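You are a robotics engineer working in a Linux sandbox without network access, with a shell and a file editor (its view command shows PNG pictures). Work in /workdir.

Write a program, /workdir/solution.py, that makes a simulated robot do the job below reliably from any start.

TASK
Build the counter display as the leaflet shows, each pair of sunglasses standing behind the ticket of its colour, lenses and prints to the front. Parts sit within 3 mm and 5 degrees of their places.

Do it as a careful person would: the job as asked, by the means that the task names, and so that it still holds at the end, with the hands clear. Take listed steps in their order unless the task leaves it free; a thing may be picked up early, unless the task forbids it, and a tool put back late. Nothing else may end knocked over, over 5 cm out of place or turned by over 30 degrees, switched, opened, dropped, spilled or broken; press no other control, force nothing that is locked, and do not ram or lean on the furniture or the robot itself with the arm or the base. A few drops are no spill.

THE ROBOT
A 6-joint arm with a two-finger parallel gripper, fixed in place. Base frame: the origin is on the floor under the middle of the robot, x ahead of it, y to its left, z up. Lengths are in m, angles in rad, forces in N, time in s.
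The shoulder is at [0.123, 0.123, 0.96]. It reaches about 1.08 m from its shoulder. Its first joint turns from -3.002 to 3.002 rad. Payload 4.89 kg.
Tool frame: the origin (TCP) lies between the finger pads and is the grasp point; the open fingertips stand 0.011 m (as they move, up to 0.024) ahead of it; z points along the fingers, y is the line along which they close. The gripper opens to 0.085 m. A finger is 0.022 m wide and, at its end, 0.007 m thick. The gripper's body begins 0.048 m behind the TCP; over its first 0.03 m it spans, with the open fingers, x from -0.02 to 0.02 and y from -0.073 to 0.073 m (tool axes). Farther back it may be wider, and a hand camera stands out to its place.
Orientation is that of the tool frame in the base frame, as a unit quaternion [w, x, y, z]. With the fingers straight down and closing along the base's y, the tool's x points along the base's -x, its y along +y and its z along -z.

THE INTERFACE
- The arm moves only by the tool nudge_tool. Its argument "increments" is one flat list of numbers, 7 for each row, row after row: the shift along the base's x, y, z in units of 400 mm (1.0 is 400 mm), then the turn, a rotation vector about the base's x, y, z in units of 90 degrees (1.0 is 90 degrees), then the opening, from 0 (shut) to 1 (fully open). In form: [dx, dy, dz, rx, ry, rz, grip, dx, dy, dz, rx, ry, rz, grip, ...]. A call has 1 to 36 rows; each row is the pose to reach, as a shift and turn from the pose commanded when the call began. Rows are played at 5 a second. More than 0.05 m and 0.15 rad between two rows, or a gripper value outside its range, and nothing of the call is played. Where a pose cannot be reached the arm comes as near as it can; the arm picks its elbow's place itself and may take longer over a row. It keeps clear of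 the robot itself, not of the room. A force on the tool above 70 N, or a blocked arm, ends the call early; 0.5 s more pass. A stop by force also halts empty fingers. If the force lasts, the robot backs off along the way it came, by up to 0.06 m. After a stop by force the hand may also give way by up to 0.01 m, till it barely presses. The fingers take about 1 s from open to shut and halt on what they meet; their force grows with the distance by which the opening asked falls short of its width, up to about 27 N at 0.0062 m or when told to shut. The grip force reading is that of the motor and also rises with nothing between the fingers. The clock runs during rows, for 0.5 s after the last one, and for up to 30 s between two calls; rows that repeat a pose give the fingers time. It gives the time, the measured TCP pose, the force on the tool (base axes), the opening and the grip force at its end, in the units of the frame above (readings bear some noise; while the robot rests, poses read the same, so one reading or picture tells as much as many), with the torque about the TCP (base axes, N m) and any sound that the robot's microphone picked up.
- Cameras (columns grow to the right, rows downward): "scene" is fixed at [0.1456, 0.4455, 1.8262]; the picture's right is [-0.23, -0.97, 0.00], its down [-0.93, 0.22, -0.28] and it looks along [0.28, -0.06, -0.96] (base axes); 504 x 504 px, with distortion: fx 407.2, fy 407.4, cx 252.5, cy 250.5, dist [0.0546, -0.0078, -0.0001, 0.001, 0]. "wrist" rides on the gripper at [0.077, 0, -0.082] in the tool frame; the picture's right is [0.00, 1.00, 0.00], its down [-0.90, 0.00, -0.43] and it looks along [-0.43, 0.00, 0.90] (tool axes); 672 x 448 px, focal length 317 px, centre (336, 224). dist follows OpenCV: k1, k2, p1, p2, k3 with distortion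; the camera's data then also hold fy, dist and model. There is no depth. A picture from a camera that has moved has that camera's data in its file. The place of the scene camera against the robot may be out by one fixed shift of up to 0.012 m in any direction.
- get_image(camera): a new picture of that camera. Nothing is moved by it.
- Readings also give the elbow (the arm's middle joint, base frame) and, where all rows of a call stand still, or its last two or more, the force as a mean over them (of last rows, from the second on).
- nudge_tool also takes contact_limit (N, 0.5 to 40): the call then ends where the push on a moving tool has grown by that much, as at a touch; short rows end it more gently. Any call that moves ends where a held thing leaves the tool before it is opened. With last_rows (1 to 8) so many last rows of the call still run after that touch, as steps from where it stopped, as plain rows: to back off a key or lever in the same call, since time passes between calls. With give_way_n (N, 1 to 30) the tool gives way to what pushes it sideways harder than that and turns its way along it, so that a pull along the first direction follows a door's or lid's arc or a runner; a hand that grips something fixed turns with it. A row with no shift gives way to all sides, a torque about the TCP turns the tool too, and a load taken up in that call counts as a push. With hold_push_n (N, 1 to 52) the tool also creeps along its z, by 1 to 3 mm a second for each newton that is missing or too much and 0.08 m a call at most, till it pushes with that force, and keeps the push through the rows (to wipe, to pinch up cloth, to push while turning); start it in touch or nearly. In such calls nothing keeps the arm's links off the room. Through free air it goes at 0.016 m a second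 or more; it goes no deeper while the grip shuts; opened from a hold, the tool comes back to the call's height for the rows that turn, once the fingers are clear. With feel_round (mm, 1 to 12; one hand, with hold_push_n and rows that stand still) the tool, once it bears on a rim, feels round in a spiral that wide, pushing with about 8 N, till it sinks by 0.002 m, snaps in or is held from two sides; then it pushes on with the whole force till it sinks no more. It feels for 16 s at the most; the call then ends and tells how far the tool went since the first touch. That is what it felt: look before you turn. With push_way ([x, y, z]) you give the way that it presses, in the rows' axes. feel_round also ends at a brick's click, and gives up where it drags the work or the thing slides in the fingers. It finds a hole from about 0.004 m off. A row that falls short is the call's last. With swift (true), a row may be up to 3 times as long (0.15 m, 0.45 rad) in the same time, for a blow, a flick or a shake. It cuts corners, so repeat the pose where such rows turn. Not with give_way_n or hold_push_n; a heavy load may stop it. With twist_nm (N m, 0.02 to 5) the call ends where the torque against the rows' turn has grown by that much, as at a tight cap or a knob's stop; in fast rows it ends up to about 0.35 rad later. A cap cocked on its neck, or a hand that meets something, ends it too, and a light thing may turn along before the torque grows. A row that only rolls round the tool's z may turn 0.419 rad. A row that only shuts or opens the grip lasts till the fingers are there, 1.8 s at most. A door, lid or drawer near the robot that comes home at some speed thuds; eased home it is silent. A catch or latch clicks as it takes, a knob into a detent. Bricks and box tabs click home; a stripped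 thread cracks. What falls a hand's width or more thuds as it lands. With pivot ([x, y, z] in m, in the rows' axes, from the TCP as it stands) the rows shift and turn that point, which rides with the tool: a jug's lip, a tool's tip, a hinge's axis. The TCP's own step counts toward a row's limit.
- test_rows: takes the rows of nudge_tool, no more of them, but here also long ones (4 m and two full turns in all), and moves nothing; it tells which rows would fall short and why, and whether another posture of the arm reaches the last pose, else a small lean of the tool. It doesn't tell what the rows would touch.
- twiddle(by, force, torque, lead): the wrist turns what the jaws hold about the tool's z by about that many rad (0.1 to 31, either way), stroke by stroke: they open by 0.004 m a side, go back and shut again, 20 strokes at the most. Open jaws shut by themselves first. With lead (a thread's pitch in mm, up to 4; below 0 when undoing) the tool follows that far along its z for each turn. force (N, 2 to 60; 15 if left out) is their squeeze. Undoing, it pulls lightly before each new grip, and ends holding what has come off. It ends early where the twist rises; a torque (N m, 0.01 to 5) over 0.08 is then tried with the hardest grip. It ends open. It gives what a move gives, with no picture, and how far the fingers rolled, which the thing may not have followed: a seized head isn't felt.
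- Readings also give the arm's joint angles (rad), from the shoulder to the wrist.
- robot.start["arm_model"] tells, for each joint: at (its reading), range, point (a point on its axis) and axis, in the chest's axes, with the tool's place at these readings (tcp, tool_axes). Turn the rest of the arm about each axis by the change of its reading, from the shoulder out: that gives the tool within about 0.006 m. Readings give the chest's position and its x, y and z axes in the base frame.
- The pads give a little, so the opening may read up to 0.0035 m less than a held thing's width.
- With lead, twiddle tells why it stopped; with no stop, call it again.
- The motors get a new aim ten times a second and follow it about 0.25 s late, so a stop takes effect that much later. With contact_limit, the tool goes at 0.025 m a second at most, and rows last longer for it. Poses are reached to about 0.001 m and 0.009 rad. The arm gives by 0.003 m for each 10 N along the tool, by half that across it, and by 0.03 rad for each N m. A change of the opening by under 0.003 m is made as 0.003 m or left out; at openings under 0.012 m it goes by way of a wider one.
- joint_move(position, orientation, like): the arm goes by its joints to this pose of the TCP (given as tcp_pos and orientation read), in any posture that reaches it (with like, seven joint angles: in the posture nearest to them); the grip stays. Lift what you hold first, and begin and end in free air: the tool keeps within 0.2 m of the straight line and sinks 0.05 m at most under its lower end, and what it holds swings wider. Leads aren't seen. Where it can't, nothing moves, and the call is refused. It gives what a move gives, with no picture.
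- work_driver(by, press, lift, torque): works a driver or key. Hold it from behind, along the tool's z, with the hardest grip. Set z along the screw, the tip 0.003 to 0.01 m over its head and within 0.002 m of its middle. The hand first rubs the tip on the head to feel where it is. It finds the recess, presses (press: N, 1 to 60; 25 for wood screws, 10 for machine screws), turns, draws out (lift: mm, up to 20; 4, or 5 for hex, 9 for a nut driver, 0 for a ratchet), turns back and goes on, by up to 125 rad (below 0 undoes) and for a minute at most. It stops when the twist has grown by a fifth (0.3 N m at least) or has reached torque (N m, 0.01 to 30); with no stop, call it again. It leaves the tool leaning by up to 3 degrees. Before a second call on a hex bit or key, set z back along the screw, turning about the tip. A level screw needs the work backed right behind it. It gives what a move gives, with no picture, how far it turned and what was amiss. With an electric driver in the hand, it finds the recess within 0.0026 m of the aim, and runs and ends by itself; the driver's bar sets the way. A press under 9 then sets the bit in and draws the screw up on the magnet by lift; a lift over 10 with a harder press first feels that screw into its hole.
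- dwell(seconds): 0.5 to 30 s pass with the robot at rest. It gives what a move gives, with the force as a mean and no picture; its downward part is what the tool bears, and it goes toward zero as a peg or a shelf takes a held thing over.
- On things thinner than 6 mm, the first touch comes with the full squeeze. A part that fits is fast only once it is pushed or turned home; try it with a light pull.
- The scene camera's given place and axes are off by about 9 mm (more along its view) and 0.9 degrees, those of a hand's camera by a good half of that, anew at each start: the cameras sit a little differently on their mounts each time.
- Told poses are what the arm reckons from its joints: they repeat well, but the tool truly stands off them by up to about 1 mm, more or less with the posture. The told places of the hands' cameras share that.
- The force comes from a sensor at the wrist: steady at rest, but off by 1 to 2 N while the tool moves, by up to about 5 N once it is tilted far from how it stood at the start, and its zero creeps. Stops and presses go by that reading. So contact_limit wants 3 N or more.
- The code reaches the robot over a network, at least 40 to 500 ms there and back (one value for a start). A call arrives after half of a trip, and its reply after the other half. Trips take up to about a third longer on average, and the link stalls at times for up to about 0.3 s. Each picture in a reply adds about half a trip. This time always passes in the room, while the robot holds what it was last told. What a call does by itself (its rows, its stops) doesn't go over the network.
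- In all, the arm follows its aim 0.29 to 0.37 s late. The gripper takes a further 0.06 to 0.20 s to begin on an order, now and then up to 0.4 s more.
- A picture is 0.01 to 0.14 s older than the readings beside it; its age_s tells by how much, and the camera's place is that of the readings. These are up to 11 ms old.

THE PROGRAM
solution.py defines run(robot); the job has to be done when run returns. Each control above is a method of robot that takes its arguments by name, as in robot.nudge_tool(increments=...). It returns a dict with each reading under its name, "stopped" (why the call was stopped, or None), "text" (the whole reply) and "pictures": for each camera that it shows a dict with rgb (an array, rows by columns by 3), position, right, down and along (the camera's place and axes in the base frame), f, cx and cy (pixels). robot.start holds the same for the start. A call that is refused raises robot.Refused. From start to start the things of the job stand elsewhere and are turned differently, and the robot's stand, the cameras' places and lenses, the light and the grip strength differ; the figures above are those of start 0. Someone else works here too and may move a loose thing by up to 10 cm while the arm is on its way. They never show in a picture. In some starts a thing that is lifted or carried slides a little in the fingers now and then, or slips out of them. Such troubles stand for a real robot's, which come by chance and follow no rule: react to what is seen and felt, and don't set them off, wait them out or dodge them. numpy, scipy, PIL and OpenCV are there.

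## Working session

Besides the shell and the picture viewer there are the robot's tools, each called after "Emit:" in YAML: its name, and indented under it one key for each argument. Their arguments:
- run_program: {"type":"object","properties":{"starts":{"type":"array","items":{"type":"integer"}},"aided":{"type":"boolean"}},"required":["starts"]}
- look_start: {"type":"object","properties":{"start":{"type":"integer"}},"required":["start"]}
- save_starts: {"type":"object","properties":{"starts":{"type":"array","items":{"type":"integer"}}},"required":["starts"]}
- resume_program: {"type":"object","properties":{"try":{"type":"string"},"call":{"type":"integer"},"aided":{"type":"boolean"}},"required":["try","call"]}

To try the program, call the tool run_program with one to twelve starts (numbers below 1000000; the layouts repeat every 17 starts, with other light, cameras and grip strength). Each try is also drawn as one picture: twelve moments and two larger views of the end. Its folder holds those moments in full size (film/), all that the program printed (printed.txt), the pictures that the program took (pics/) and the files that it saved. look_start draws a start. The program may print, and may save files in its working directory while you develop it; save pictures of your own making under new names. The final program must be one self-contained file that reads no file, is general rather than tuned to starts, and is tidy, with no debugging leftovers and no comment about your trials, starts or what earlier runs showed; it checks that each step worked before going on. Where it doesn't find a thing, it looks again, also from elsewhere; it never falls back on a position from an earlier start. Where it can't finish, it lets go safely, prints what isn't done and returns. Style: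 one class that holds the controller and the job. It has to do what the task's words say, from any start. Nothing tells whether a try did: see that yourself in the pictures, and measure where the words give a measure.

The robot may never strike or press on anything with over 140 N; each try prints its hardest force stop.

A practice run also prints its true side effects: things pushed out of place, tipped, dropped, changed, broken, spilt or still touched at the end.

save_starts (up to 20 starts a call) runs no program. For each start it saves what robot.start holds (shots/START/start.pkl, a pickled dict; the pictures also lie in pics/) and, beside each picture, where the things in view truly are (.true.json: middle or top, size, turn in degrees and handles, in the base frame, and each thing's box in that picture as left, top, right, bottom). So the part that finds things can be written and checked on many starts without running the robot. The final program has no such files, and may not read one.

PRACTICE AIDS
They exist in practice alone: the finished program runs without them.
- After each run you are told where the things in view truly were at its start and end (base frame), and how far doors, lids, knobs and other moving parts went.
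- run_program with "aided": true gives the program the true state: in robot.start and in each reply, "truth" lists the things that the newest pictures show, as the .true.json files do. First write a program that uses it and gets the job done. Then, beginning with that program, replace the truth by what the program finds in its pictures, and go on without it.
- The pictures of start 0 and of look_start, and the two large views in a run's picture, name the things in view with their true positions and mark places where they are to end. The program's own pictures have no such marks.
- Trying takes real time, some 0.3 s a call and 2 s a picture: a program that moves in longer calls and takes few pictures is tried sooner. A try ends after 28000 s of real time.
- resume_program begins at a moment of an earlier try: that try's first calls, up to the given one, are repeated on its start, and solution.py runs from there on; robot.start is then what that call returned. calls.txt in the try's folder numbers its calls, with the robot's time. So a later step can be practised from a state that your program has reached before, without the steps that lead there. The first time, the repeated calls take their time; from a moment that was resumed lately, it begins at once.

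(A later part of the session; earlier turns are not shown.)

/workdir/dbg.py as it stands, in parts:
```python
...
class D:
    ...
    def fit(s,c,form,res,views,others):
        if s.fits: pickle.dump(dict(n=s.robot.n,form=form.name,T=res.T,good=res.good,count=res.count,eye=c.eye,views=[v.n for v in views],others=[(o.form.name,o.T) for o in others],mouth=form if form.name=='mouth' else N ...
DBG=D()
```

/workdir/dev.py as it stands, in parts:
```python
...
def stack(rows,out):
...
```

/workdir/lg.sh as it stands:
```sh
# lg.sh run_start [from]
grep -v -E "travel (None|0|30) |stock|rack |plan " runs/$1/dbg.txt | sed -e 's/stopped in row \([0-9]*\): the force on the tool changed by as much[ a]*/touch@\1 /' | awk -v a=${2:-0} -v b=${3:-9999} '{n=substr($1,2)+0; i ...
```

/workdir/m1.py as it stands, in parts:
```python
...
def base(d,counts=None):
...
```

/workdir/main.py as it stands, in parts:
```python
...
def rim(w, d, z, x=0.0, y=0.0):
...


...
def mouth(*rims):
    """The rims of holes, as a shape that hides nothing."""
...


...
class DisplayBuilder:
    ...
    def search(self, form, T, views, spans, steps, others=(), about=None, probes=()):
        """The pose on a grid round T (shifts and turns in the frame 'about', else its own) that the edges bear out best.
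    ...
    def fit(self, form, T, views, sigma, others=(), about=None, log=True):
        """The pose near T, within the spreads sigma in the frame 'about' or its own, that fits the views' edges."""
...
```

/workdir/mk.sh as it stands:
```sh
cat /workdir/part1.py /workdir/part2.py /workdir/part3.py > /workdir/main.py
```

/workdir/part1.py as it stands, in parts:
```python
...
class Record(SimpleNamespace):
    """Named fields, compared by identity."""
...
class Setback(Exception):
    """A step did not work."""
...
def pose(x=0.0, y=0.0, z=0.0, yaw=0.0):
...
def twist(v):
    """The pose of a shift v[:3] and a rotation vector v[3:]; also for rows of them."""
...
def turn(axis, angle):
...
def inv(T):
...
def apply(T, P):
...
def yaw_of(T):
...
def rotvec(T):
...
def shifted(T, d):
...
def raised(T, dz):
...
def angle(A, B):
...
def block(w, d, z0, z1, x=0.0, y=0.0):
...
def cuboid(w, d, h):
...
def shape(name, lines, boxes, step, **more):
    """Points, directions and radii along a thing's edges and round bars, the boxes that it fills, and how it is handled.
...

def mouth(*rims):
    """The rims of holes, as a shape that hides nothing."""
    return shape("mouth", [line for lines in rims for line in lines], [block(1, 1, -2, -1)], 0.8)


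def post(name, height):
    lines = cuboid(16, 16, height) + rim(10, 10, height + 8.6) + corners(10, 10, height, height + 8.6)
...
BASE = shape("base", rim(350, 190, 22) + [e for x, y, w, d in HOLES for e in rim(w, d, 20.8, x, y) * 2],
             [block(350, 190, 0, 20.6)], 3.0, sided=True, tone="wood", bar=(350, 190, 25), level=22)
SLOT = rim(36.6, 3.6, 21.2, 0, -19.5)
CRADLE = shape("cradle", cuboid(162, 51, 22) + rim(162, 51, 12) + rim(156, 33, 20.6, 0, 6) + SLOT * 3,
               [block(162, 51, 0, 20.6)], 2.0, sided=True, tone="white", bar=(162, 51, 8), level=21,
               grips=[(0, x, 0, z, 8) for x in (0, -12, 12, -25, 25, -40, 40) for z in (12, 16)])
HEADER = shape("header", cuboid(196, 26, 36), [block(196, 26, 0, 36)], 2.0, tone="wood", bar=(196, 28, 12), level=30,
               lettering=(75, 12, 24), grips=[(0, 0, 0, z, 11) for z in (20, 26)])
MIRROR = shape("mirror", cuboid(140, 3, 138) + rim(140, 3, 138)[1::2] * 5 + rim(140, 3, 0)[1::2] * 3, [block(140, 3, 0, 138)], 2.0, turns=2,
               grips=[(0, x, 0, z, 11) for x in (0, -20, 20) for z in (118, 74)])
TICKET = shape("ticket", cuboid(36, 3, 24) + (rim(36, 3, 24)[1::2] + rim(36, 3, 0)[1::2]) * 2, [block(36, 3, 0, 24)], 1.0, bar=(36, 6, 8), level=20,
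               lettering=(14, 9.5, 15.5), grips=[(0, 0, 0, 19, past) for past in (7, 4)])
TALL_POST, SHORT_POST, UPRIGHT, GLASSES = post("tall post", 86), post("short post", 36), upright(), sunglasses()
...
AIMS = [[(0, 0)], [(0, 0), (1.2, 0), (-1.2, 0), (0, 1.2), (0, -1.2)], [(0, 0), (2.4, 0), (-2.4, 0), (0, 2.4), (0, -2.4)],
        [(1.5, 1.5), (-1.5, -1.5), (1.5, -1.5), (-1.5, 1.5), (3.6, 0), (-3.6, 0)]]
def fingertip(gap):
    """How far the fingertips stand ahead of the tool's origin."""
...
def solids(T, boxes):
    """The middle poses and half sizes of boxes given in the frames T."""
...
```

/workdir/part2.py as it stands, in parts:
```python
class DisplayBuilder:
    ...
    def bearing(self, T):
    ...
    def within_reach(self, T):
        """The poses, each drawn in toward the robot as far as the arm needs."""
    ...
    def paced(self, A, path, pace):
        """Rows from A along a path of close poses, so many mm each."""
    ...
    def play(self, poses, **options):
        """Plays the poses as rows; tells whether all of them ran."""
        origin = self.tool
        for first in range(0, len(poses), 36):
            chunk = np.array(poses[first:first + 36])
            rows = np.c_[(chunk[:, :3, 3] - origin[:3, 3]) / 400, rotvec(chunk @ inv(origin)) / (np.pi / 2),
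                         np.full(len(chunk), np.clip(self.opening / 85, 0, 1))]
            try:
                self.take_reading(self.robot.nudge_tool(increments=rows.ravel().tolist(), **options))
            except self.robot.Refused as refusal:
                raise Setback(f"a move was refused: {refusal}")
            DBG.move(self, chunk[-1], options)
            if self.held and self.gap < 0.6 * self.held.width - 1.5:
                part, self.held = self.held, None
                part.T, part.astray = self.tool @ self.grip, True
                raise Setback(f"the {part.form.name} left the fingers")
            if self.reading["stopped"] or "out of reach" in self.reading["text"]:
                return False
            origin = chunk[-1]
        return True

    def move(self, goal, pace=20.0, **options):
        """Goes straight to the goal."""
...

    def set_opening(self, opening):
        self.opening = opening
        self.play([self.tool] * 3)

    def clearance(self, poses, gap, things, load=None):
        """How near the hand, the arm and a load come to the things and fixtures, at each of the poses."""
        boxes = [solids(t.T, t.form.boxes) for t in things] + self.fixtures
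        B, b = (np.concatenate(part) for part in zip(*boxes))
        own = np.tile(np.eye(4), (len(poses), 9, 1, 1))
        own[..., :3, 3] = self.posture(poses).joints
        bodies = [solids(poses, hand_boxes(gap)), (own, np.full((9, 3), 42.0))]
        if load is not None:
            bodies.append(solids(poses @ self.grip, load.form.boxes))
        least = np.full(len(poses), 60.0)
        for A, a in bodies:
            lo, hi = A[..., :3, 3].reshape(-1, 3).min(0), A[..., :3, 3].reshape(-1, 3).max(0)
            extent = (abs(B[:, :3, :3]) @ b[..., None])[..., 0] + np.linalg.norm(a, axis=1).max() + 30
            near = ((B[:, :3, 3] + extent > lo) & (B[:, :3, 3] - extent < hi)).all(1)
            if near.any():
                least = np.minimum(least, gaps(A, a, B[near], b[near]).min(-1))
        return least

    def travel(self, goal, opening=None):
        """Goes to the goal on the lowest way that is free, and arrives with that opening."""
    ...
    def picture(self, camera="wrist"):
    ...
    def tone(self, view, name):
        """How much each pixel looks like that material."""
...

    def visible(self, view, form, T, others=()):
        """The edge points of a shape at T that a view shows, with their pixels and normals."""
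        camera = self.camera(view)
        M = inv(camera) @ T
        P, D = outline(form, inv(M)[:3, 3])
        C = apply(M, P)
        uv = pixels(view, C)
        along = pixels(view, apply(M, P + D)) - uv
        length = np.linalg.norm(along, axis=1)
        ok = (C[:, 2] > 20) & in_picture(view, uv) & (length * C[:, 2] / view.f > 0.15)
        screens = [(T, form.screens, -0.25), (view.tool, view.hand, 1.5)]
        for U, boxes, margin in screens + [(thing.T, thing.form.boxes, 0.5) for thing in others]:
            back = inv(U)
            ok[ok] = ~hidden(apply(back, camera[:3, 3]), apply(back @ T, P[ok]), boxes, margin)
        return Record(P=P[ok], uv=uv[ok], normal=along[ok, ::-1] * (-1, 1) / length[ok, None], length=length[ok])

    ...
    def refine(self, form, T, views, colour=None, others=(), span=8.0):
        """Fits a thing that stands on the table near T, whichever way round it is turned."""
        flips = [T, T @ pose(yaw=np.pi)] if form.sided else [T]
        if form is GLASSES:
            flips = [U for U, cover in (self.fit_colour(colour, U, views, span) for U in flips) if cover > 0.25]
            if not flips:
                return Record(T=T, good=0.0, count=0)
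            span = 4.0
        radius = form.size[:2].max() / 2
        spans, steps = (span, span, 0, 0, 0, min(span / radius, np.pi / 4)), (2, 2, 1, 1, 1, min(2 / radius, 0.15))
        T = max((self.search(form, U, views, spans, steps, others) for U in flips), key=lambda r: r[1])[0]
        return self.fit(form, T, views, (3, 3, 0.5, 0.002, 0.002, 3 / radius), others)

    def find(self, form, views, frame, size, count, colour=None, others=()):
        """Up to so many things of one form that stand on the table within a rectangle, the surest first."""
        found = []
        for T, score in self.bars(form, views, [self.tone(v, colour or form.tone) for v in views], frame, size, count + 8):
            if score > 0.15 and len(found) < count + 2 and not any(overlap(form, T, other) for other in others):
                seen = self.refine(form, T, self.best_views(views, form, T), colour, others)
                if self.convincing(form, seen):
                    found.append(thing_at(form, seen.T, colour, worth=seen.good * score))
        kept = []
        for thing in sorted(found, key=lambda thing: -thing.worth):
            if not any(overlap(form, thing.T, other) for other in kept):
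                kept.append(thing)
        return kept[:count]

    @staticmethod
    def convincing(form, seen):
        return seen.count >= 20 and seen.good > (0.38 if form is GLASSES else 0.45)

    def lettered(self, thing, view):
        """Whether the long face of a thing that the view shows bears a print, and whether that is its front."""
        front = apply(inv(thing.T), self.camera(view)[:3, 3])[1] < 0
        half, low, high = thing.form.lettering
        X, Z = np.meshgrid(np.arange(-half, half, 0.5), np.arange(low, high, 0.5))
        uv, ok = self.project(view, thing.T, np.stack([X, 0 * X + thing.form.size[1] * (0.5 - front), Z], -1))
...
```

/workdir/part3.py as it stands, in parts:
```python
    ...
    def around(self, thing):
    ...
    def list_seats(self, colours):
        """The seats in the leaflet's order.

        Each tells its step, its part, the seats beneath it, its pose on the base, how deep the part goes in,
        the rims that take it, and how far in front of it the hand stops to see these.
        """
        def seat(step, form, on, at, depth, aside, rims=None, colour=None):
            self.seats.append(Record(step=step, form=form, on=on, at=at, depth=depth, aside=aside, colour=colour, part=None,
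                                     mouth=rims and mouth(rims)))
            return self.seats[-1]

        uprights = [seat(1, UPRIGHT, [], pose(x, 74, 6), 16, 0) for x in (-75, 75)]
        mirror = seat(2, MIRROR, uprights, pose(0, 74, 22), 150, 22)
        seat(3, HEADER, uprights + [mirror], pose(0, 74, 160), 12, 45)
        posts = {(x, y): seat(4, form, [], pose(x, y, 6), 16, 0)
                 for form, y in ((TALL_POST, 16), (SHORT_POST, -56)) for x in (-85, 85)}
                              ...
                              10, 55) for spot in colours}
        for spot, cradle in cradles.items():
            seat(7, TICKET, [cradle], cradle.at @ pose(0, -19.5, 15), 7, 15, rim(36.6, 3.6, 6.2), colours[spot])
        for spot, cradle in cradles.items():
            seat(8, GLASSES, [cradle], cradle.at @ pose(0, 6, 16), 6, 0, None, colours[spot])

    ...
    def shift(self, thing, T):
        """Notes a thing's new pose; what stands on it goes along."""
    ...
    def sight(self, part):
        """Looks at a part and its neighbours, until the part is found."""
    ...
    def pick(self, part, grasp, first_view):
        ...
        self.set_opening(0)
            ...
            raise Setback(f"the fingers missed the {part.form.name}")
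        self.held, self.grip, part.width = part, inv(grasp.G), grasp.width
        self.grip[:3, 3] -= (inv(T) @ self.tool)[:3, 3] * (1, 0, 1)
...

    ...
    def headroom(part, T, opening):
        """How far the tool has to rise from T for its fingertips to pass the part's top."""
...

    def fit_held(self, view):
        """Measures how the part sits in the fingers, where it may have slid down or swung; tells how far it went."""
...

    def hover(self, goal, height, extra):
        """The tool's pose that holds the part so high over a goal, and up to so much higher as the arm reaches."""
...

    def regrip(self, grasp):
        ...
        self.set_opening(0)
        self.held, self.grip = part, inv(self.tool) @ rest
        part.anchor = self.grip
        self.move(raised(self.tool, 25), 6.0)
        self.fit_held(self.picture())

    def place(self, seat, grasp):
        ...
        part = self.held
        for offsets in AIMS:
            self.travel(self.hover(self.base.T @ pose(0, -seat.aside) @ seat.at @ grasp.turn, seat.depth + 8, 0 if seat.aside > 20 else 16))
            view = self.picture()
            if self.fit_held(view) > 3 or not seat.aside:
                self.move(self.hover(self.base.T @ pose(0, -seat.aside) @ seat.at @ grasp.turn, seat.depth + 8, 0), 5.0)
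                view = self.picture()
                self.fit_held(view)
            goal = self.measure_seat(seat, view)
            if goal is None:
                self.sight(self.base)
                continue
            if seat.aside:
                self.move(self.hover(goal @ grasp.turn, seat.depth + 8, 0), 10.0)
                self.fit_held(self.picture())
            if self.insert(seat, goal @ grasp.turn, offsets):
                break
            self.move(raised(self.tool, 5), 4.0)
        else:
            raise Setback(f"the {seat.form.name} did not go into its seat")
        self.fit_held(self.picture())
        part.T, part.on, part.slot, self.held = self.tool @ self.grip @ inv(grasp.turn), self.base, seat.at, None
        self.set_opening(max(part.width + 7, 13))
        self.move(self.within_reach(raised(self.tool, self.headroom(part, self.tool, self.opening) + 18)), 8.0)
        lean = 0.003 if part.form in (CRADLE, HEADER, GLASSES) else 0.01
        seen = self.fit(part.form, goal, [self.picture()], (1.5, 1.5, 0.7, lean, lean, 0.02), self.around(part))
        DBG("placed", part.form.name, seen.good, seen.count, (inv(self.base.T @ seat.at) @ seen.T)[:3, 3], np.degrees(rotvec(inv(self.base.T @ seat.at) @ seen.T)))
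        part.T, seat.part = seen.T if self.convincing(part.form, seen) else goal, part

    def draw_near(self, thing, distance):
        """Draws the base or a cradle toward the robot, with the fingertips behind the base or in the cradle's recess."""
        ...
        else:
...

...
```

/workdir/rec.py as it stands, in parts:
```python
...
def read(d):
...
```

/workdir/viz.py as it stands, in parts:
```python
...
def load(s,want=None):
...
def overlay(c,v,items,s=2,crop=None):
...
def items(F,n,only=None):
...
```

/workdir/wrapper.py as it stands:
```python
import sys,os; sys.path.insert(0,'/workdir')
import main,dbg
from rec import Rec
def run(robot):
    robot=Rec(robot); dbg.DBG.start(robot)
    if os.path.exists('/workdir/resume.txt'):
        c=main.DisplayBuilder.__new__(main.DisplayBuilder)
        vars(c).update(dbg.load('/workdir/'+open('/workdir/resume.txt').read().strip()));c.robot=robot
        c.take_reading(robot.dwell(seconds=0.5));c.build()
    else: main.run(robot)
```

```bash
cd /workdir && sh lg.sh 012_start41 | awk '/===== ticket/{f=1} f' | head -48
```

```text
#305 ===== ticket blue [-85.0 -81.5 57.0]
#305 travel 70 0 1.54 [13.4 60.0]
#309 lettering ticket blue 0.11 True
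#309 grasp ticket (6.94 [0.00 0.00 39.4] 0.00 25.0)
#311 pregrasp 0.61 148 [-0.33 0.18 0.01] [-0.05 -0.01 2.16]
#314 gripped 2.90 3.00 [-0.10 -1.00 0.30] [-0.26 0.37 -0.17]
#315 held ticket (0.35 0.85 108 [0.08 0.15 -0.22] -0.14) (0.71 0.99 109 [2.40 0.14 -5.77] -5.82) SLID
#317 held ticket (0.26 0.80 106 [-0.06 0.13 0.10] -0.10) (0.38 0.90 110 [-0.16 0.10 2.34] 4.03) SLID
#319 held ticket (0.38 0.90 107 [-0.25 -0.07 0.36] -0.40) (0.56 1.00 105 [-2.28 -0.06 4.52] 0.51) SLID
#321 held ticket (0.59 1.00 105 [-0.10 -0.00 0.14] 0.06) (0.63 1.00 107 [-0.38 -0.02 -0.43] 2.52) 
#321 base 1.00 104 [0.63 0.86 -0.01] -0.16
#321 carrier cradle 0.68 415 [0.32 -0.58 -0.82] [0.05 -0.29 -0.56]
#321 mouth 0.54 83 [-0.16 2.19 0.00] 0.09
#323 held ticket (0.47 0.99 105 [-0.53 0.11 0.01] 1.59) (0.49 0.99 104 [-1.15 0.11 0.87] 1.88) 
#326 insert (0 0) 0.27 [0.40 -0.50 0.10] [-0.22 -0.07 0.27]
#327 held ticket (0.41 0.76 105 [0.11 0.07 -0.10] 0.17) (0.57 0.83 96 [-2.81 0.20 3.95] -3.42) SLID
#330 placed ticket 0.84 157 [0.04 -0.18 -0.81] [0.11 0.08 1.04]
#330 ===== ticket yellow [85.0 -81.5 57.0]
#334 lettering ticket yellow 0.10 True
#334 grasp ticket (7.32 [0.00 0.00 39.4] 0.00 25.0)
#336 pregrasp 0.90 154 [0.35 0.16 0.00] [-0.05 -0.01 -0.17]
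#339 gripped 2.90 3.00 [0.40 -0.30 0.40] [-0.11 -0.07 -0.01]
#340 held ticket (0.26 0.89 107 [0.14 0.22 -0.40] -0.11) (0.56 0.90 107 [0.05 0.20 -8.20] 9.58) SLID
#342 held ticket (0.33 0.78 108 [-0.07 0.06 0.10] -0.07) (0.61 0.95 109 [0.47 0.07 2.21] 4.99) SLID
#344 held ticket (0.48 0.94 108 [-0.62 -0.02 0.83] 0.58) (0.52 0.96 105 [-1.96 -0.03 1.82] 0.12) 
#344 base 1.00 60 [-0.02 -0.09 -0.00] 0.01
#344 carrier cradle 0.74 602 [0.98 0.02 0.04] [0.11 -0.17 -0.19]
#344 mouth 0.77 100 [-1.34 -0.06 0.00] 0.00
#346 held ticket (0.57 0.88 108 [-0.14 -0.08 0.56] 0.64) (0.59 0.95 108 [-1.79 -0.10 1.69] 0.11) 
#349   move touch@6 [-0.44 -0.35 6.27] gap 2.90 F [-1.30 -1.70 1.50] ()
#349 insert (0 0) 6.77 [-1.30 -1.70 1.50] [0.17 -0.49 6.80]
#353 held ticket (0.46 0.92 108 [-0.50 -0.02 0.80] 0.50) (0.49 0.94 108 [-1.60 -0.02 1.52] 0.09) 
#353 base 1.00 61 [0.05 0.15 0.01] -0.10
#353 carrier cradle 0.66 607 [0.51 0.14 0.50] [0.20 -0.25 -0.28]
#353 mouth 0.99 100 [-1.74 -1.03 -0.00] 0.13
#355 held ticket (0.59 0.96 109 [-0.78 -0.25 0.93] 0.45) (0.59 0.95 109 [-1.82 -0.26 1.72] 0.15) 
#358   move touch@7 [-0.67 -0.34 4.95] gap 2.90 F [-0.70 -0.80 1.50] ()
#358 insert (0 0) 5.45 [-0.70 -0.80 1.50] [-0.23 -0.41 5.46]
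#362   move touch@7 [-0.04 0.39 5.25] gap 2.90 F [-0.60 -1.90 1.50] ()
#362 insert (1.20 0) 5.75 [-0.60 -1.90 1.50] [1.07 0.17 5.77]
#366   move touch@7 [-0.20 0.13 5.45] gap 2.90 F [-0.90 -1.40 1.70] ()
#366 insert (-1.20 0) 5.95 [-0.90 -1.40 1.70] [-1.22 0.11 5.98]
#370   move touch@6 [-0.50 -0.21 5.75] gap 2.90 F [-1.30 -1.40 1.10] ()
#370 insert (0 1.20) 6.25 [-1.30 -1.40 1.10] [-0.35 0.65 6.24]
#374   move touch@7 [0.16 0.23 4.65] gap 2.90 F [-0.70 -1.10 1.60] ()
#374 insert (0 -1.20) 5.15 [-0.70 -1.10 1.60] [-0.14 -0.90 5.14]
#378 held ticket (0.44 0.95 108 [-0.67 -0.03 0.86] 0.56) (0.49 0.96 106 [-1.97 -0.03 1.80] 0.13) 
#378 base 0.97 73 [0.11 -0.05 -0.19] -0.06
```

```bash
cd /workdir && cat > z1.py <<'EOF'
from viz import *
# z1.py run x0 x1 y0 y1 scale percol n... : raw crops (rotated)
c,V,F,L=load('runs/'+sys.argv[1],{int(a) for a in sys.argv[8:]})
x0,x1,y0,y1=map(int,sys.argv[2:6]);s=float(sys.argv[6]);per=int(sys.argv[7]);ims=[]
for a in sys.argv[8:]:
    v=V[int(a)];im=np.clip(v.rgb[::-1,::-1,::-1]*min(2,215/np.percentile(v.rgb,97)),0,255).astype(np.uint8)[y0:y1,x0:x1]
    im=cv2.resize(im,None,fx=s,fy=s,interpolation=cv2.INTER_CUBIC);cv2.putText(im,a,(3,14),0,.5,(0,255,255));ims.append(im)
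stack([ims[i:i+per] for i in range(0,len(ims),per)],'v/a.png')
EOF
python3 z1.py 012_start41 246 426 100 340 1.7 2 311 315 317 319 321 323 327 330
```

```text
(no output)
```

View /workdir/v/a.png

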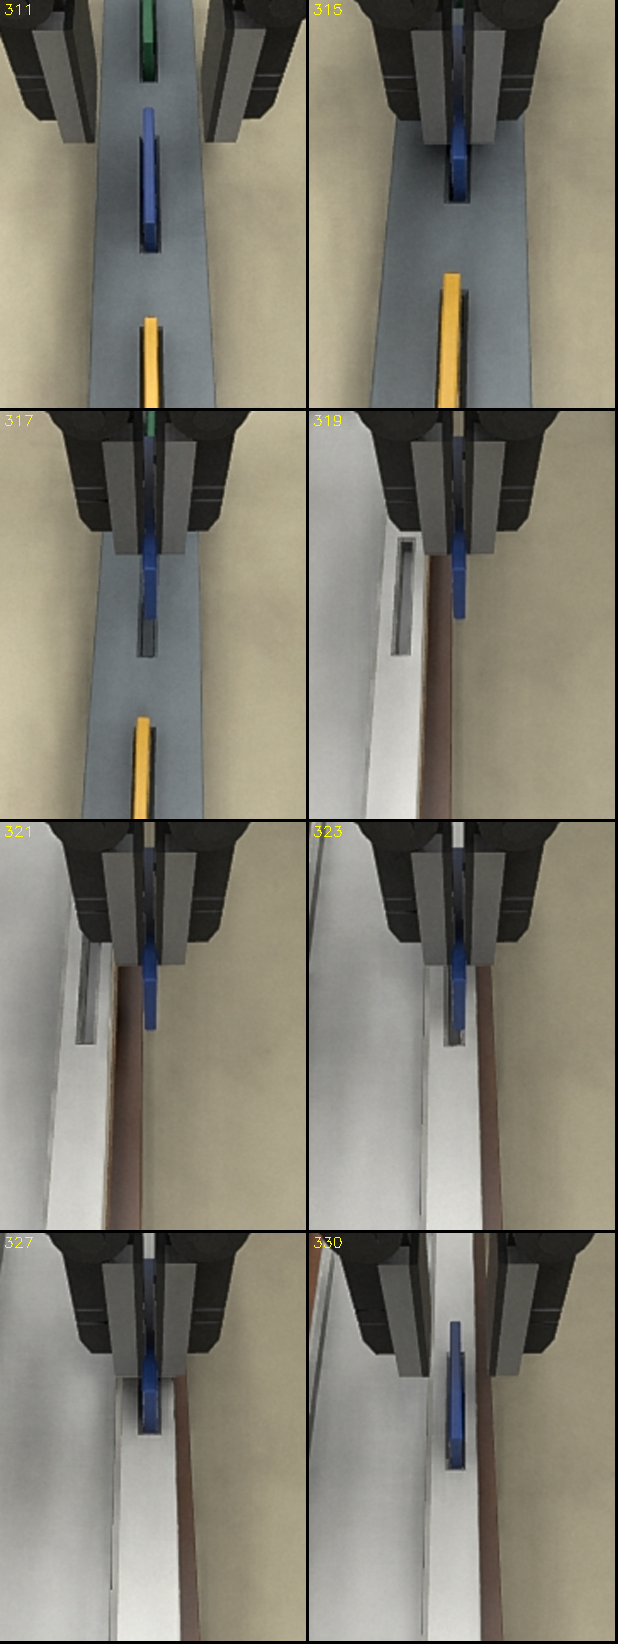

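```bash
cd /workdir && python3 z1.py 012_start41 270 360 150 260 5 1 319 321 344 && cp v/a.png v/b.png && python3 - <<'EOF'
from viz import *
c,V,F,L=load('runs/012_start41',{319,321,344})
ims=[]
for n in (321,344):
    it=items(F,n,'cradle')[0];T=it[1]
    m=mouth(rim(36.6,3.6,21.2,0,-19.5));m2=mouth(rim(38.2,5.2,22,0,-19.5));
    ims.append(overlay(c,V[n],[(m,T,[]),(m2,T,[])],6,12))
    ims.append(overlay(c,V[n],[(mouth(rim(36.6,.1,0,0,-19.5))[0:0] if 0 else mouth(rim(38.2,5.2,22,0,-19.5)[1::2]),T,[])],6,12))
stack([[i] for i in ims],'v/a.png')
EOF
```

```text
(no output)
```

View /workdir/v/b.png

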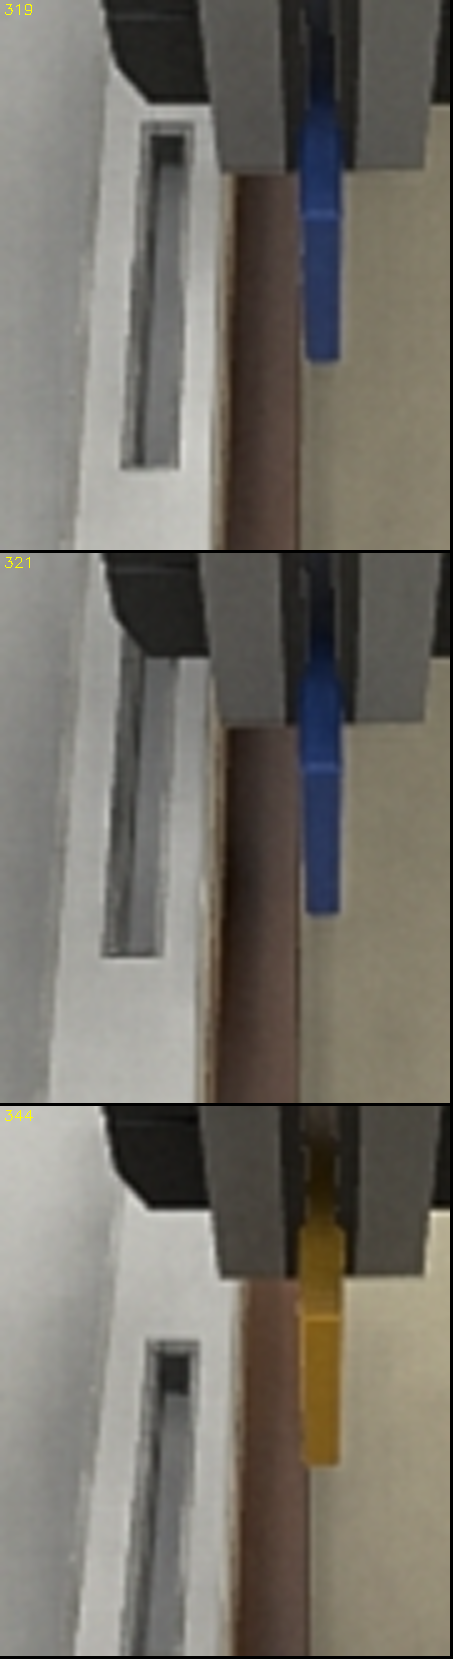

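View /workdir/v/a.png

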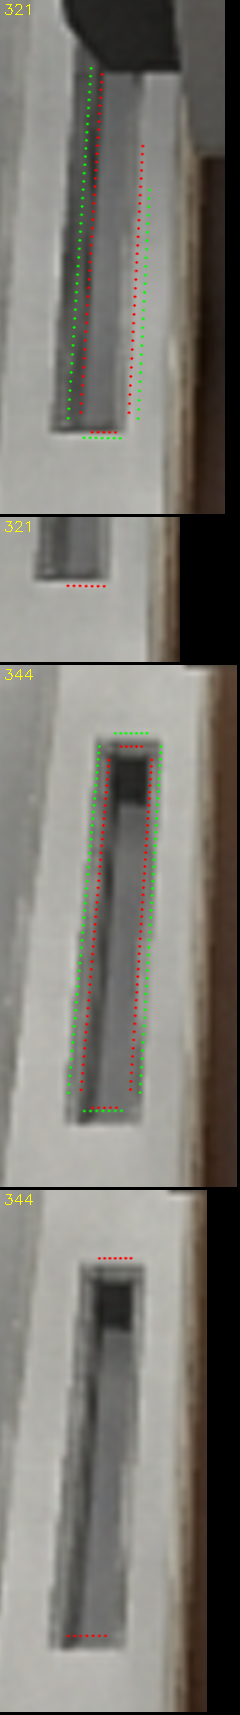

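```bash
cd /workdir && sed -i 's/^SLOT = rim(36.6, 3.6, 21.2, 0, -19.5)/SLOT = rim(38.6, 5.6, 22, 0, -19.5)/' part1.py && sed -i 's/rim(36.6, 3.6, 6.2)/rim(38.6, 5.6, 7)/' part3.py && sh mk.sh && python3 - <<'EOF'
from viz import *
c,V,F,L=load('runs/012_start41',{319,321,344})
c2,V2,F2,L2=load('runs/012_start42',{234,236,253})
ims=[]
for cc,VV,FF,n in ((c,V,F,344),(c2,V2,F2,253)):
    it=items(FF,n,'cradle')[0];T=it[1]
    T=cc.search(CRADLE,T,[VV[n]],(2,2,0,0,0,.02),(.5,.5,1,1,1,.01))[0]
    s=cc.fit(CRADLE,T,[VV[n]],(1,1,.5,.01,.01,.02));print(s.good,(inv(it[1])@s.T)[:3,3],np.degrees(rotvec(inv(it[1])@s.T)))
    ims.append(overlay(cc,VV[n],[(CRADLE,s.T,[])],2.6,8))
stack([[i] for i in ims],'v/a.png')
EOF
```

```text
0.826580226904376 [-1.29 -0.   -0.  ] [-0.1   0.11  0.04]
0.9796296296296296 [-1.02 -0.05  0.38] [ 0.04 -0.33 -0.03]
```

View /workdir/v/a.png

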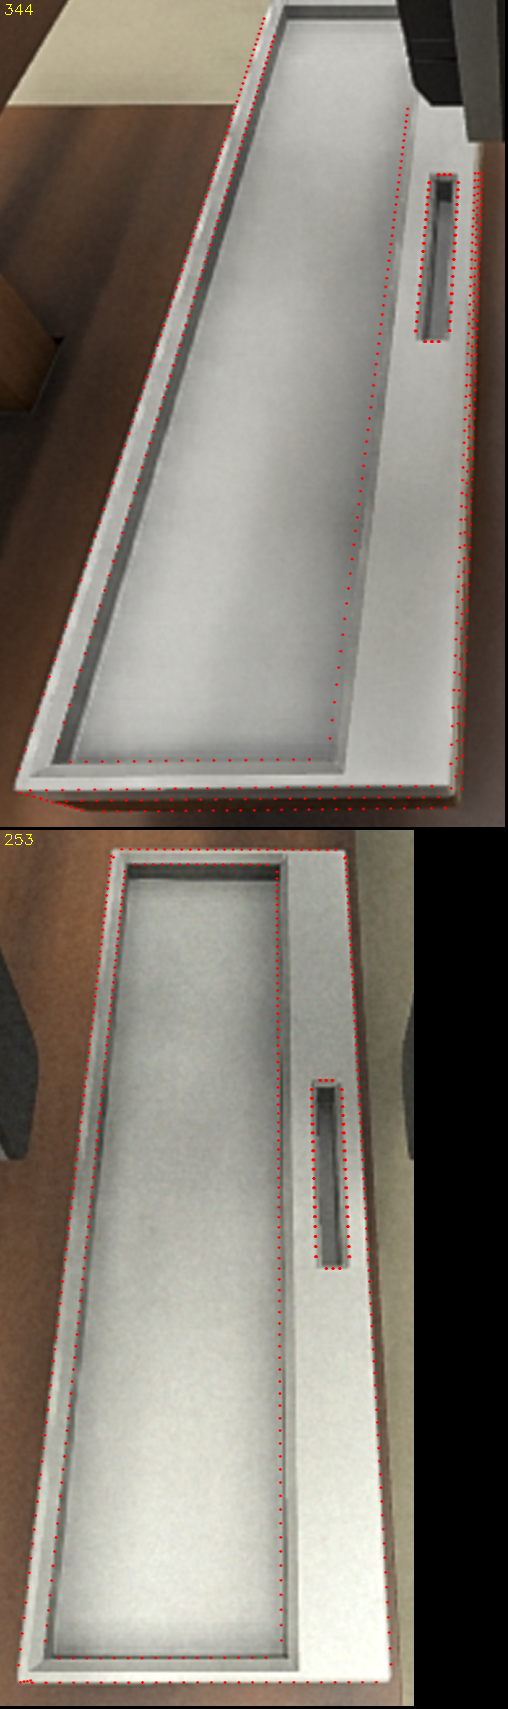

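```bash
cd /workdir && cp part1.py p1_v4.py; cp part2.py p2_v4.py; cp part3.py p3_v4.py
python3 - <<'EOF'
import re
def sub(f,a,b,n=1):
    s=open(f).read(); assert s.count(a)>=1,(f,a); open(f,'w').write(s.replace(a,b) if n==0 else s.replace(a,b,n))
def between(f,a,b,new):
    s=open(f).read(); i=s.index(a); j=s.index(b,i); open(f,'w').write(s[:i]+new+s[j:])
# ---- shapes
sub('part1.py','''CRADLE = shape("cradle", cuboid(162, 51, 22) + rim(162, 51, 12) + rim(156, 33, 20.6, 0, 6) + SLOT * 3,''',
 '''CRADLE = shape("cradle", cuboid(162, 51, 22) + rim(162, 51, 12) + rim(156, 33, 20.6, 0, 6) + SLOT * 3 + (SLOT * 2 + rim(162, 51, 22))[1::2] * 2,''')
sub('part1.py','''grips=[(0, x, 0, z, 11) for x in (0, -20, 20) for z in (118, 74)])''','''grips=[(0, 0, 0, z, 11) for z in (118, 74)])''')
sub('part1.py','''def mouth(*rims):
    """The rims of holes, as a shape that hides nothing."""
    return shape("mouth", [line for lines in rims for line in lines], [block(1, 1, -2, -1)], 0.8)


''','')
# ---- arm
between('part2.py','            DBG.move(self, chunk[-1], options)','            if self.reading["stopped"] or','''            DBG.move(self, chunk[-1], options)
            if angle(self.tool, chunk[-1]) < 0.004:
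                self.tool[:3, :3] = chunk[-1][:3, :3]
            if self.held and self.gap < max(0.15 * self.held.width, 1):
                part, self.held = self.held, None
                part.T, part.astray = self.tool @ self.grip, True
                raise Setback(f"the {part.form.name} left the fingers")
''')
sub('part2.py','''    def set_opening(self''','''    def align(self, goal, **options):
        """Goes the last bit to the goal from one side, as the joints ignore the smallest steps; tells whether it met nothing."""
        beside = shifted(goal, pose(yaw=self.bearing(goal))[:3, :3] @ (-1, 3, 2))
        for _ in range(4):
            if not self.play(self.paced(self.tool, beside[None], 4.0) + [beside] + [goal] * 3, **options):
                return False
            DBG("align", self.tool[:3, 3] - goal[:3, 3])
            if np.linalg.norm(self.tool[:2, 3] - goal[:2, 3]) < 0.35:
                break
        return True

    def set_opening(self''')
sub('part2.py','''            bodies.append(solids(poses @ self.grip, load.form.boxes))''','''            bodies += [solids(pose(z=sag) @ poses @ self.grip, load.form.boxes) for sag in (0, -12)]''')
sub('part2.py','''    def visible(self, view''','''    def in_colour(self, view, colour):
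        """The view with only that colour left in it."""
        if colour is None:
            return view
        image = np.repeat(self.tone(view, colour)[..., None] * 40 + 100, 3, axis=2)
        return Record(**dict(vars(view), rgb=image, smooth=image, slopes={}))

    def visible(self, view''')
between('part2.py','        T = max((self.search(form, U, views, spans, steps, others) for U in flips)','    def find(self','''        fits = [self.fit(form, self.search(form, U, views, spans, steps, others)[0], views,
                         (3, 3, 0.5, 0.002, 0.002, 3 / radius), others) for U in flips]
        return max(fits, key=lambda seen: seen.good)

''')
# ---- seats
between('part3.py','        Each tells its step, its part','        uprights = [seat(1','''        Each tells its step, its part, the seats beneath it, its pose on the base, how deep the part goes in,
        and how far in front of it the hand stops to see it.
        """
        def seat(step, form, on, at, depth, aside, colour=None):
            self.seats.append(Record(step=step, form=form, on=on, at=at, depth=depth, aside=aside, colour=colour, part=None))
            return self.seats[-1]

''')
sub('part3.py','7, 15, rim(38.6, 5.6, 7), colours[spot])','7, 22, colours[spot])')
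sub('part3.py','6, 0, None, colours[spot])','6, 0, colours[spot])')
# ---- handling
between('part3.py','        self.held, self.grip, part.width = part, inv(grasp.G)','    @staticmethod\n    def headroom','''        self.take_hold(part, grasp)
        up = part.T[:3, 2] if part.on else np.array([0, 0, 1.0])
        part.on = None
        self.move(shifted(self.tool, up * grasp.lift), 6.0)
        self.fit_held(self.picture())

    def take_hold(self, part, grasp):
        """Notes how a part sits in the fingers that have just shut on it; they square it up between them."""
        miss = inv(self.tool) @ part.T @ grasp.G
        self.grip = twist(np.r_[miss[:3, 3], rotvec(miss)] * (1, 0, 1, 0, 1, 0)) @ inv(grasp.G)
        self.held, part.width, part.anchor = part, grasp.width, self.grip

''')
between('part3.py','    def fit_held(self, view):','    def hover(self','''    def fit_held(self, view, jolted=False):
        """Measures how the part sits in the fingers; tells how far it has gone.

        By its own weight it can only slide down and swing toward hanging straight; a jolt can move it any way.
        """
        part, form = self.held, self.held.form
        before, anchor = self.tool @ self.grip, self.tool @ part.anchor
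        pads = self.tool @ pose(z=fingertip(part.width) - 9)
        pads = pads @ turn("y", np.arctan2(-pads[2, 0], -pads[2, 2]))
        step = 1 / np.linalg.norm(apply(inv(pads) @ anchor, form.P)[:, ::2], axis=1).max()
        middle = apply(inv(pads) @ anchor, form.boxes[0].mean(0))
        hanging = np.clip(-np.arctan2(middle[0], max(middle[2], 8)), -0.7, 0.7)
        free = jolted or abs(hanging) > 0.1
        plain = self.in_colour(view, part.colour)
        probes = [(0, 0, 3, 0, 0, 0), (0, 0, 0, 0, 3 * step, 0)]

        def settle(T, loose):
            sigma = (0.3, 0.5, 0.1, 0.003, 0.001, 0.003) if form is MIRROR else (0.3 + 0.4 * loose, 0.5, 0.7, 0.003, 0.003 + 0.012 * loose, 0.003)
            seen = self.fit(form, T, [view], sigma, (), pads, False)
            change = inv(pads) @ seen.T @ inv(anchor) @ pads
            seen.change = np.r_[change[:3, 3], rotvec(change)]
            seen.worth = (self.search(form, seen.T, [plain], (0,) * 6, (1,) * 6, (), pads, probes)[1]
                          - 0.02 * abs(seen.change[0]) - 0.17 * abs(seen.change[4]))
            return seen

        seen = settle(anchor, jolted)
        if form is not MIRROR:
            slides = np.arange(3 - 6 * jolted, min(24, self.headroom(part, self.tool, part.width)), 6)
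            swings = 0.15 * np.arange(round(min(hanging, 0) / 0.15) - jolted, round(max(hanging, 0) / 0.15) + jolted + 1)
            moved = max((settle(self.search(form, pads @ twist((0, 0, slide, 0, swing, 0)) @ inv(pads) @ anchor, [plain],
                                            (1 * free, 0, 3, 0, 0.075 * free, 0), (1, 1, 1, 1, 1.2 * step, 1), (), pads, probes)[0], free)
                         for slide in slides for swing in swings), key=lambda t: t.worth)
            slid = moved.worth > seen.worth + 0.08 and self.convincing(form, moved)
            DBG("held", form.name, "J" * jolted, *[(t.worth, t.good, t.change[:3], np.degrees(t.change[4])) for t in (seen, moved)[:1 + (moved.worth > seen.worth + 0.03)]], "SLID" * int(slid))
            if slid:
                seen, part.anchor = moved, inv(self.tool) @ moved.T
        DBG.fit(self, form, seen, [view], ())
        if self.convincing(form, seen):
            self.grip = inv(self.tool) @ seen.T
        part.T = self.tool @ self.grip
        return np.linalg.norm(apply(part.T, form.P) - apply(before, form.P), axis=1).max()

    def fit_placed(self, part, views, T=None):
        """Fits a part that sits on the display, near its known pose or near T."""
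        form, others = part.form, self.around(part)
        T = part.T if T is None else T
        flat = form in (CRADLE, HEADER, GLASSES)
        T = self.search(form, T, views, (1.5, 1.5, 0, 0, 0, 0.03 * flat), (0.5, 0.5, 1, 1, 1, 0.01), others, None,
                        [(2, 0, 0, 0, 0, 0), (0, 2, 0, 0, 0, 0)])[0]
        return self.fit(form, T, views, (0.7, 0.7, 0.3, 0.008, 0.002 if flat else 0.008, 0.015), others)

    def measure_seat(self, seat, view):
        """The pose that a part takes in its seat, from what the picture shows of the base and of the parts beneath."""
        seen = self.fit(BASE, self.base.T, [view], (1.5, 1.5, 0.5, 0, 0, 0.004), self.around(self.base))
        DBG("base", seen.good, seen.count, seen.x[:3], np.degrees(seen.x[5]))
        found = self.convincing(BASE, seen)
        if found and seen.count >= 80:
            self.shift(self.base, seen.T)
        goal = self.base.T @ seat.at
        offsets = []
        for below in (s for s in seat.on if s.form is not MIRROR):
            part = below.part
            seen = self.fit_placed(part, [view])
            DBG("carrier", part.form.name, seen.good, seen.count, (inv(self.base.T @ below.at) @ seen.T)[:3, 3], np.degrees(rotvec(inv(self.base.T @ below.at) @ seen.T)))
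            if self.convincing(part.form, seen):
                part.T, found = seen.T, True
            if part.form is CRADLE:
                goal = part.T @ inv(below.at) @ seat.at
                goal = pose(*goal[:3, 3], yaw_of(goal))
            else:
                top = (0, 0, part.form.size[2])
                offsets.append(apply(part.T, top) - apply(self.base.T @ below.at, top))
        if offsets:
            goal = shifted(goal, np.mean(offsets, axis=0) * (1, 1, 0))
        return goal if found else None

    def insert(self, seat, goal, offsets):
        """Lowers the held part into its seat, trying beside the aim where it lands on the rim; tells whether it went in.

        A ticket or a pair of sunglasses is only set down, as a push would tip its cradle.
        """
        home = goal @ inv(self.grip)
        floor, limit = {TICKET: (1.5, 3), GLASSES: (0.3, 3), MIRROR: (-6, 3)}.get(seat.form, (-6, 8))
        for offset in offsets:
            aim = shifted(home, goal[:3, :2] @ offset)
            if not self.align(raised(aim, seat.depth + 3), contact_limit=4):
                return False
            heights = np.r_[np.arange(seat.depth + 2, max(seat.depth - 12, 8), -1.0), np.arange(seat.depth - 12, 8, -4),
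                            np.arange(floor, min(8, seat.depth + 2), 1.0)[::-1], floor]
            self.play([raised(aim, h) for h in heights], contact_limit=limit)
            if seat.form is MIRROR and 1 < self.tool[2, 3] - home[2, 3] < seat.depth - 15:
                self.move(raised(aim, floor), 3.0, contact_limit=8)
            left = self.tool[2, 3] - home[2, 3]
            DBG("insert", offset, left, self.force, (inv(goal) @ self.tool @ self.grip)[:3, 3])
            if left < (30 if seat.form is MIRROR else 0.35 * seat.depth + 0.5):
                return True
            self.move(raised(self.tool, max(seat.depth + 4 - left, 3)), 4.0)
            if self.fit_held(self.picture(), True) > 1.5:
                break
        return False

''')
sub('part3.py','''        self.held, self.grip = part, inv(self.tool) @ rest
        part.anchor = self.grip
''','''        part.T = rest
        self.take_hold(part, grasp)
''')
between('part3.py','''        for offsets in AIMS:
            self.travel''','    def draw_near','''        for offsets in AIMS:
            beside = self.base.T @ pose(0, -seat.aside) @ seat.at @ grasp.turn
            self.travel(self.hover(beside, seat.depth + 8, 20))
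            self.fit_held(self.picture())
            jolted = not self.move(self.hover(beside, seat.depth + 8, 0), 5.0, contact_limit=4)
            view = self.picture()
            if self.fit_held(view, jolted) > 3 or jolted:
                self.move(self.hover(beside, seat.depth + 8, 0), 5.0, contact_limit=4)
                view = self.picture()
            goal = self.measure_seat(seat, view)
            if goal is None:
                self.sight(self.base)
                continue
            goal = goal @ grasp.turn
            if self.move(self.hover(goal, seat.depth + 8, 0), 5.0, contact_limit=4) and self.insert(seat, goal, offsets):
                break
            self.move(self.within_reach(raised(self.tool, 12)), 4.0)
            self.fit_held(self.picture(), True)
        else:
            raise Setback(f"the {seat.form.name} did not go into its seat")
        self.picture()
        part.T, part.on, part.slot, self.held = goal @ inv(grasp.turn), self.base, seat.at, None
        self.set_opening(max(part.width + 7, 13))
        self.move(self.within_reach(raised(self.tool, self.headroom(part, self.tool, self.opening) + 18)), 8.0)
        seen = self.fit_placed(part, [self.picture()])
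        DBG("placed", part.form.name, seen.good, seen.count, (inv(self.base.T @ seat.at) @ seen.T)[:3, 3], np.degrees(rotvec(inv(self.base.T @ seat.at) @ seen.T)))
        part.T, seat.part = seen.T if self.convincing(part.form, seen) else part.T, part

''')
sub('dbg.py',",mouth=form if form.name=='mouth' else None","")
EOF
sh mk.sh; python3 -c "import main"; rm -f resume.txt; cp wrapper.py solution.py
```

```text
(no output)
```

Emit:
run_program:
  starts: [40,41,42]
  aided: true

```text
start 40: the program ran to its end; ended at 1134 s after 487 calls; force stops 0; side effects: none; picture: runs/016_start40/film.png
truly, at the start (base frame, m): display base middle [0.561, 0.522, 0.751], turned -45.0 degrees; short post middle [0.647, 0.3, 0.763], turned -81.0 degrees; display cradle middle [0.217, 0.601, 0.751], turned 127.0 degrees; blue ticket middle [0.462, 0.322, 0.757], turned -50.0 degrees; blue sunglasses middle [0.779, 0.277, 0.764], turned -53.0 degrees; short post middle [0.683, 0.121, 0.763], turned -121.0 degrees; display cradle middle [0.281, 0.664, 0.751], turned -44.0 degrees; yellow ticket middle [0.424, 0.369, 0.757], turned -50.0 degrees; yellow sunglasses middle [0.828, 0.355, 0.764], turned -51.0 degrees; tall post middle [0.835, 0.144, 0.794], turned -40.0 degrees; display cradle middle [0.36, 0.717, 0.751], turned -51.0 degrees; pink ticket middle [0.385, 0.415, 0.757], turned -50.0 degrees; pink sunglasses middle [0.608, 0.19, 0.764], turned 98.0 degrees; tall post middle [0.867, 0.182, 0.794], turned -40.0 degrees; display cradle middle [0.556, 0.862, 0.751], turned -162.0 degrees; green ticket middle [0.501, 0.276, 0.757], turned -50.0 degrees
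truly, at the end (base frame, m): display base middle [0.561, 0.522, 0.751], turned -45.0 degrees; display cradle middle [0.457, 0.538, 0.793], turned -45.0 degrees; blue ticket middle [0.443, 0.524, 0.809], turned -45.0 degrees; blue sunglasses middle [0.462, 0.543, 0.822], turned -45.0 degrees; display cradle middle [0.577, 0.418, 0.793], turned -45.0 degrees; yellow ticket middle [0.563, 0.405, 0.809], turned -45.0 degrees; yellow sunglasses middle [0.582, 0.423, 0.822], turned -45.0 degrees; tall post middle [0.512, 0.593, 0.794], turned -45.0 degrees; display cradle middle [0.508, 0.589, 0.843], turned -45.0 degrees; pink ticket middle [0.494, 0.576, 0.859], turned -45.0 degrees; pink sunglasses middle [0.513, 0.593, 0.872], turned -45.0 degrees; tall post middle [0.633, 0.473, 0.794], turned 45.0 degrees; display cradle middle [0.629, 0.47, 0.843], turned -45.0 degrees; green ticket middle [0.615, 0.456, 0.859], turned -45.0 degrees; green sunglasses middle [0.633, 0.474, 0.872], turned -45.0 degrees; grooved upright middle [0.56, 0.627, 0.829], turned 135.0 degrees

start 41: the program ran to its end; ended at 1111 s after 523 calls; force stops 0; side effects: none; picture: runs/016_start41/film.png
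truly, at the start (base frame, m): display base middle [0.565, 0.52, 0.751], turned -44.0 degrees; short post middle [0.708, 0.115, 0.763], turned -164.0 degrees; display cradle middle [0.203, 0.599, 0.751], turned -41.0 degrees; blue ticket middle [0.444, 0.348, 0.757], turned -39.0 degrees; blue sunglasses middle [0.765, 0.285, 0.764], turned 142.0 degrees; short post middle [0.656, 0.119, 0.763], turned -134.0 degrees; display cradle middle [0.259, 0.663, 0.751], turned -45.0 degrees; yellow ticket middle [0.397, 0.386, 0.757], turned -39.0 degrees; yellow sunglasses middle [0.872, 0.356, 0.764], turned -71.0 degrees; tall post middle [0.862, 0.13, 0.794], turned -50.0 degrees; display cradle middle [0.343, 0.715, 0.751], turned -53.0 degrees; pink ticket middle [0.35, 0.423, 0.757], turned -39.0 degrees; pink sunglasses middle [0.582, 0.2, 0.764], turned -33.0 degrees; tall post middle [0.9, 0.162, 0.794], turned -50.0 degrees; display cradle middle [0.437, 0.878, 0.751], turned -118.0 degrees; green ticket middle [0.491, 0.311, 0.757], turned -39.0 degrees
truly, at the end (base frame, m): display base middle [0.565, 0.52, 0.751], turned -44.0 degrees; display cradle middle [0.461, 0.534, 0.793], turned -44.0 degrees; blue ticket middle [0.447, 0.52, 0.809], turned -43.0 degrees; blue sunglasses middle [0.467, 0.538, 0.822], turned -44.0 degrees; display cradle middle [0.585, 0.417, 0.793], turned -44.0 degrees; yellow ticket middle [0.571, 0.403, 0.809], turned -44.0 degrees; yellow sunglasses middle [0.589, 0.421, 0.822], turned -44.0 degrees; display cradle middle [0.512, 0.586, 0.843], turned -44.0 degrees; pink ticket middle [0.498, 0.572, 0.859], turned -44.0 degrees; pink sunglasses middle [0.516, 0.589, 0.872], turned -44.0 degrees; display cradle middle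 [0.634, 0.469, 0.843], turned -43.0 degrees; green ticket middle [0.62, 0.455, 0.859], turned -43.0 degrees; green sunglasses middle [0.744, 0.204, 0.764], turned -60.0 degrees; grooved upright middle [0.562, 0.625, 0.829], turned -44.0 degrees; grooved upright middle [0.671, 0.521, 0.829], turned -43.0 degrees; acrylic mirror middle [0.617, 0.572, 0.831], turned -44.0 degrees
astray

start 42: the program ran to its end; ended at 609 s after 275 calls; force stops 0; side effects: none; picture: runs/016_start42/film.png
truly, at the start (base frame, m): display base middle [0.503, 0.61, 0.751], turned -39.0 degrees; short post middle [0.642, 0.199, 0.763], turned -84.0 degrees; display cradle middle [0.158, 0.661, 0.751], turned -49.0 degrees; blue ticket middle [0.372, 0.398, 0.757], turned -47.0 degrees; blue sunglasses middle [0.706, 0.374, 0.764], turned -48.0 degrees; short post middle [0.507, 0.401, 0.763], turned -69.0 degrees; display cradle middle [0.211, 0.731, 0.751], turned -49.0 degrees; yellow ticket middle [0.332, 0.442, 0.757], turned -47.0 degrees; yellow sunglasses middle [0.823, 0.453, 0.764], turned -40.0 degrees; tall post middle [0.843, 0.233, 0.794], turned -40.0 degrees; display cradle middle [0.28, 0.806, 0.751], turned -44.0 degrees; pink ticket middle [0.291, 0.486, 0.757], turned -47.0 degrees; pink sunglasses middle [0.559, 0.267, 0.764], turned 160.0 degrees; tall post middle [0.875, 0.271, 0.794], turned -40.0 degrees; display cradle middle [0.392, 0.893, 0.751], turned 74.0 degrees; green ticket middle [0.413, 0.353, 0.757], turned -47.0 degrees
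truly, at the end (base frame, m): display base middle [0.503, 0.61, 0.751], turned -39.0 degrees; display cradle middle [0.398, 0.617, 0.793], turned -39.0 degrees; blue ticket middle [0.372, 0.398, 0.757], turned -47.0 degrees; blue sunglasses middle [0.706, 0.374, 0.764], turned -48.0 degrees; display cradle middle [0.53, 0.509, 0.793], turned -39.0 degrees; yellow ticket middle [0.332, 0.442, 0.757], turned -47.0 degrees; yellow sunglasses middle [0.823, 0.453, 0.764], turned -40.0 degrees; display cradle middle [0.443, 0.672, 0.843], turned -39.0 degrees; pink ticket middle [0.291, 0.486, 0.757], turned -47.0 degrees; pink sunglasses middle [0.559, 0.267, 0.764], turned 160.0 degrees; tall post middle [0.579, 0.569, 0.794], turned 51.0 degrees; display cradle middle [0.392, 0.893, 0.751], turned 74.0 degrees; green ticket middle [0.413, 0.353, 0.757], turned -47.0 degrees; green sunglasses middle [0.625, 0.342, 0.764], turned -56.0 degrees; grooved upright middle [0.491, 0.715, 0.829], turned -39.0 degrees; grooved upright middle [0.608, 0.621, 0.829], turned -39.0 degrees
Not done: the cradle cannot be drawn within reach
```

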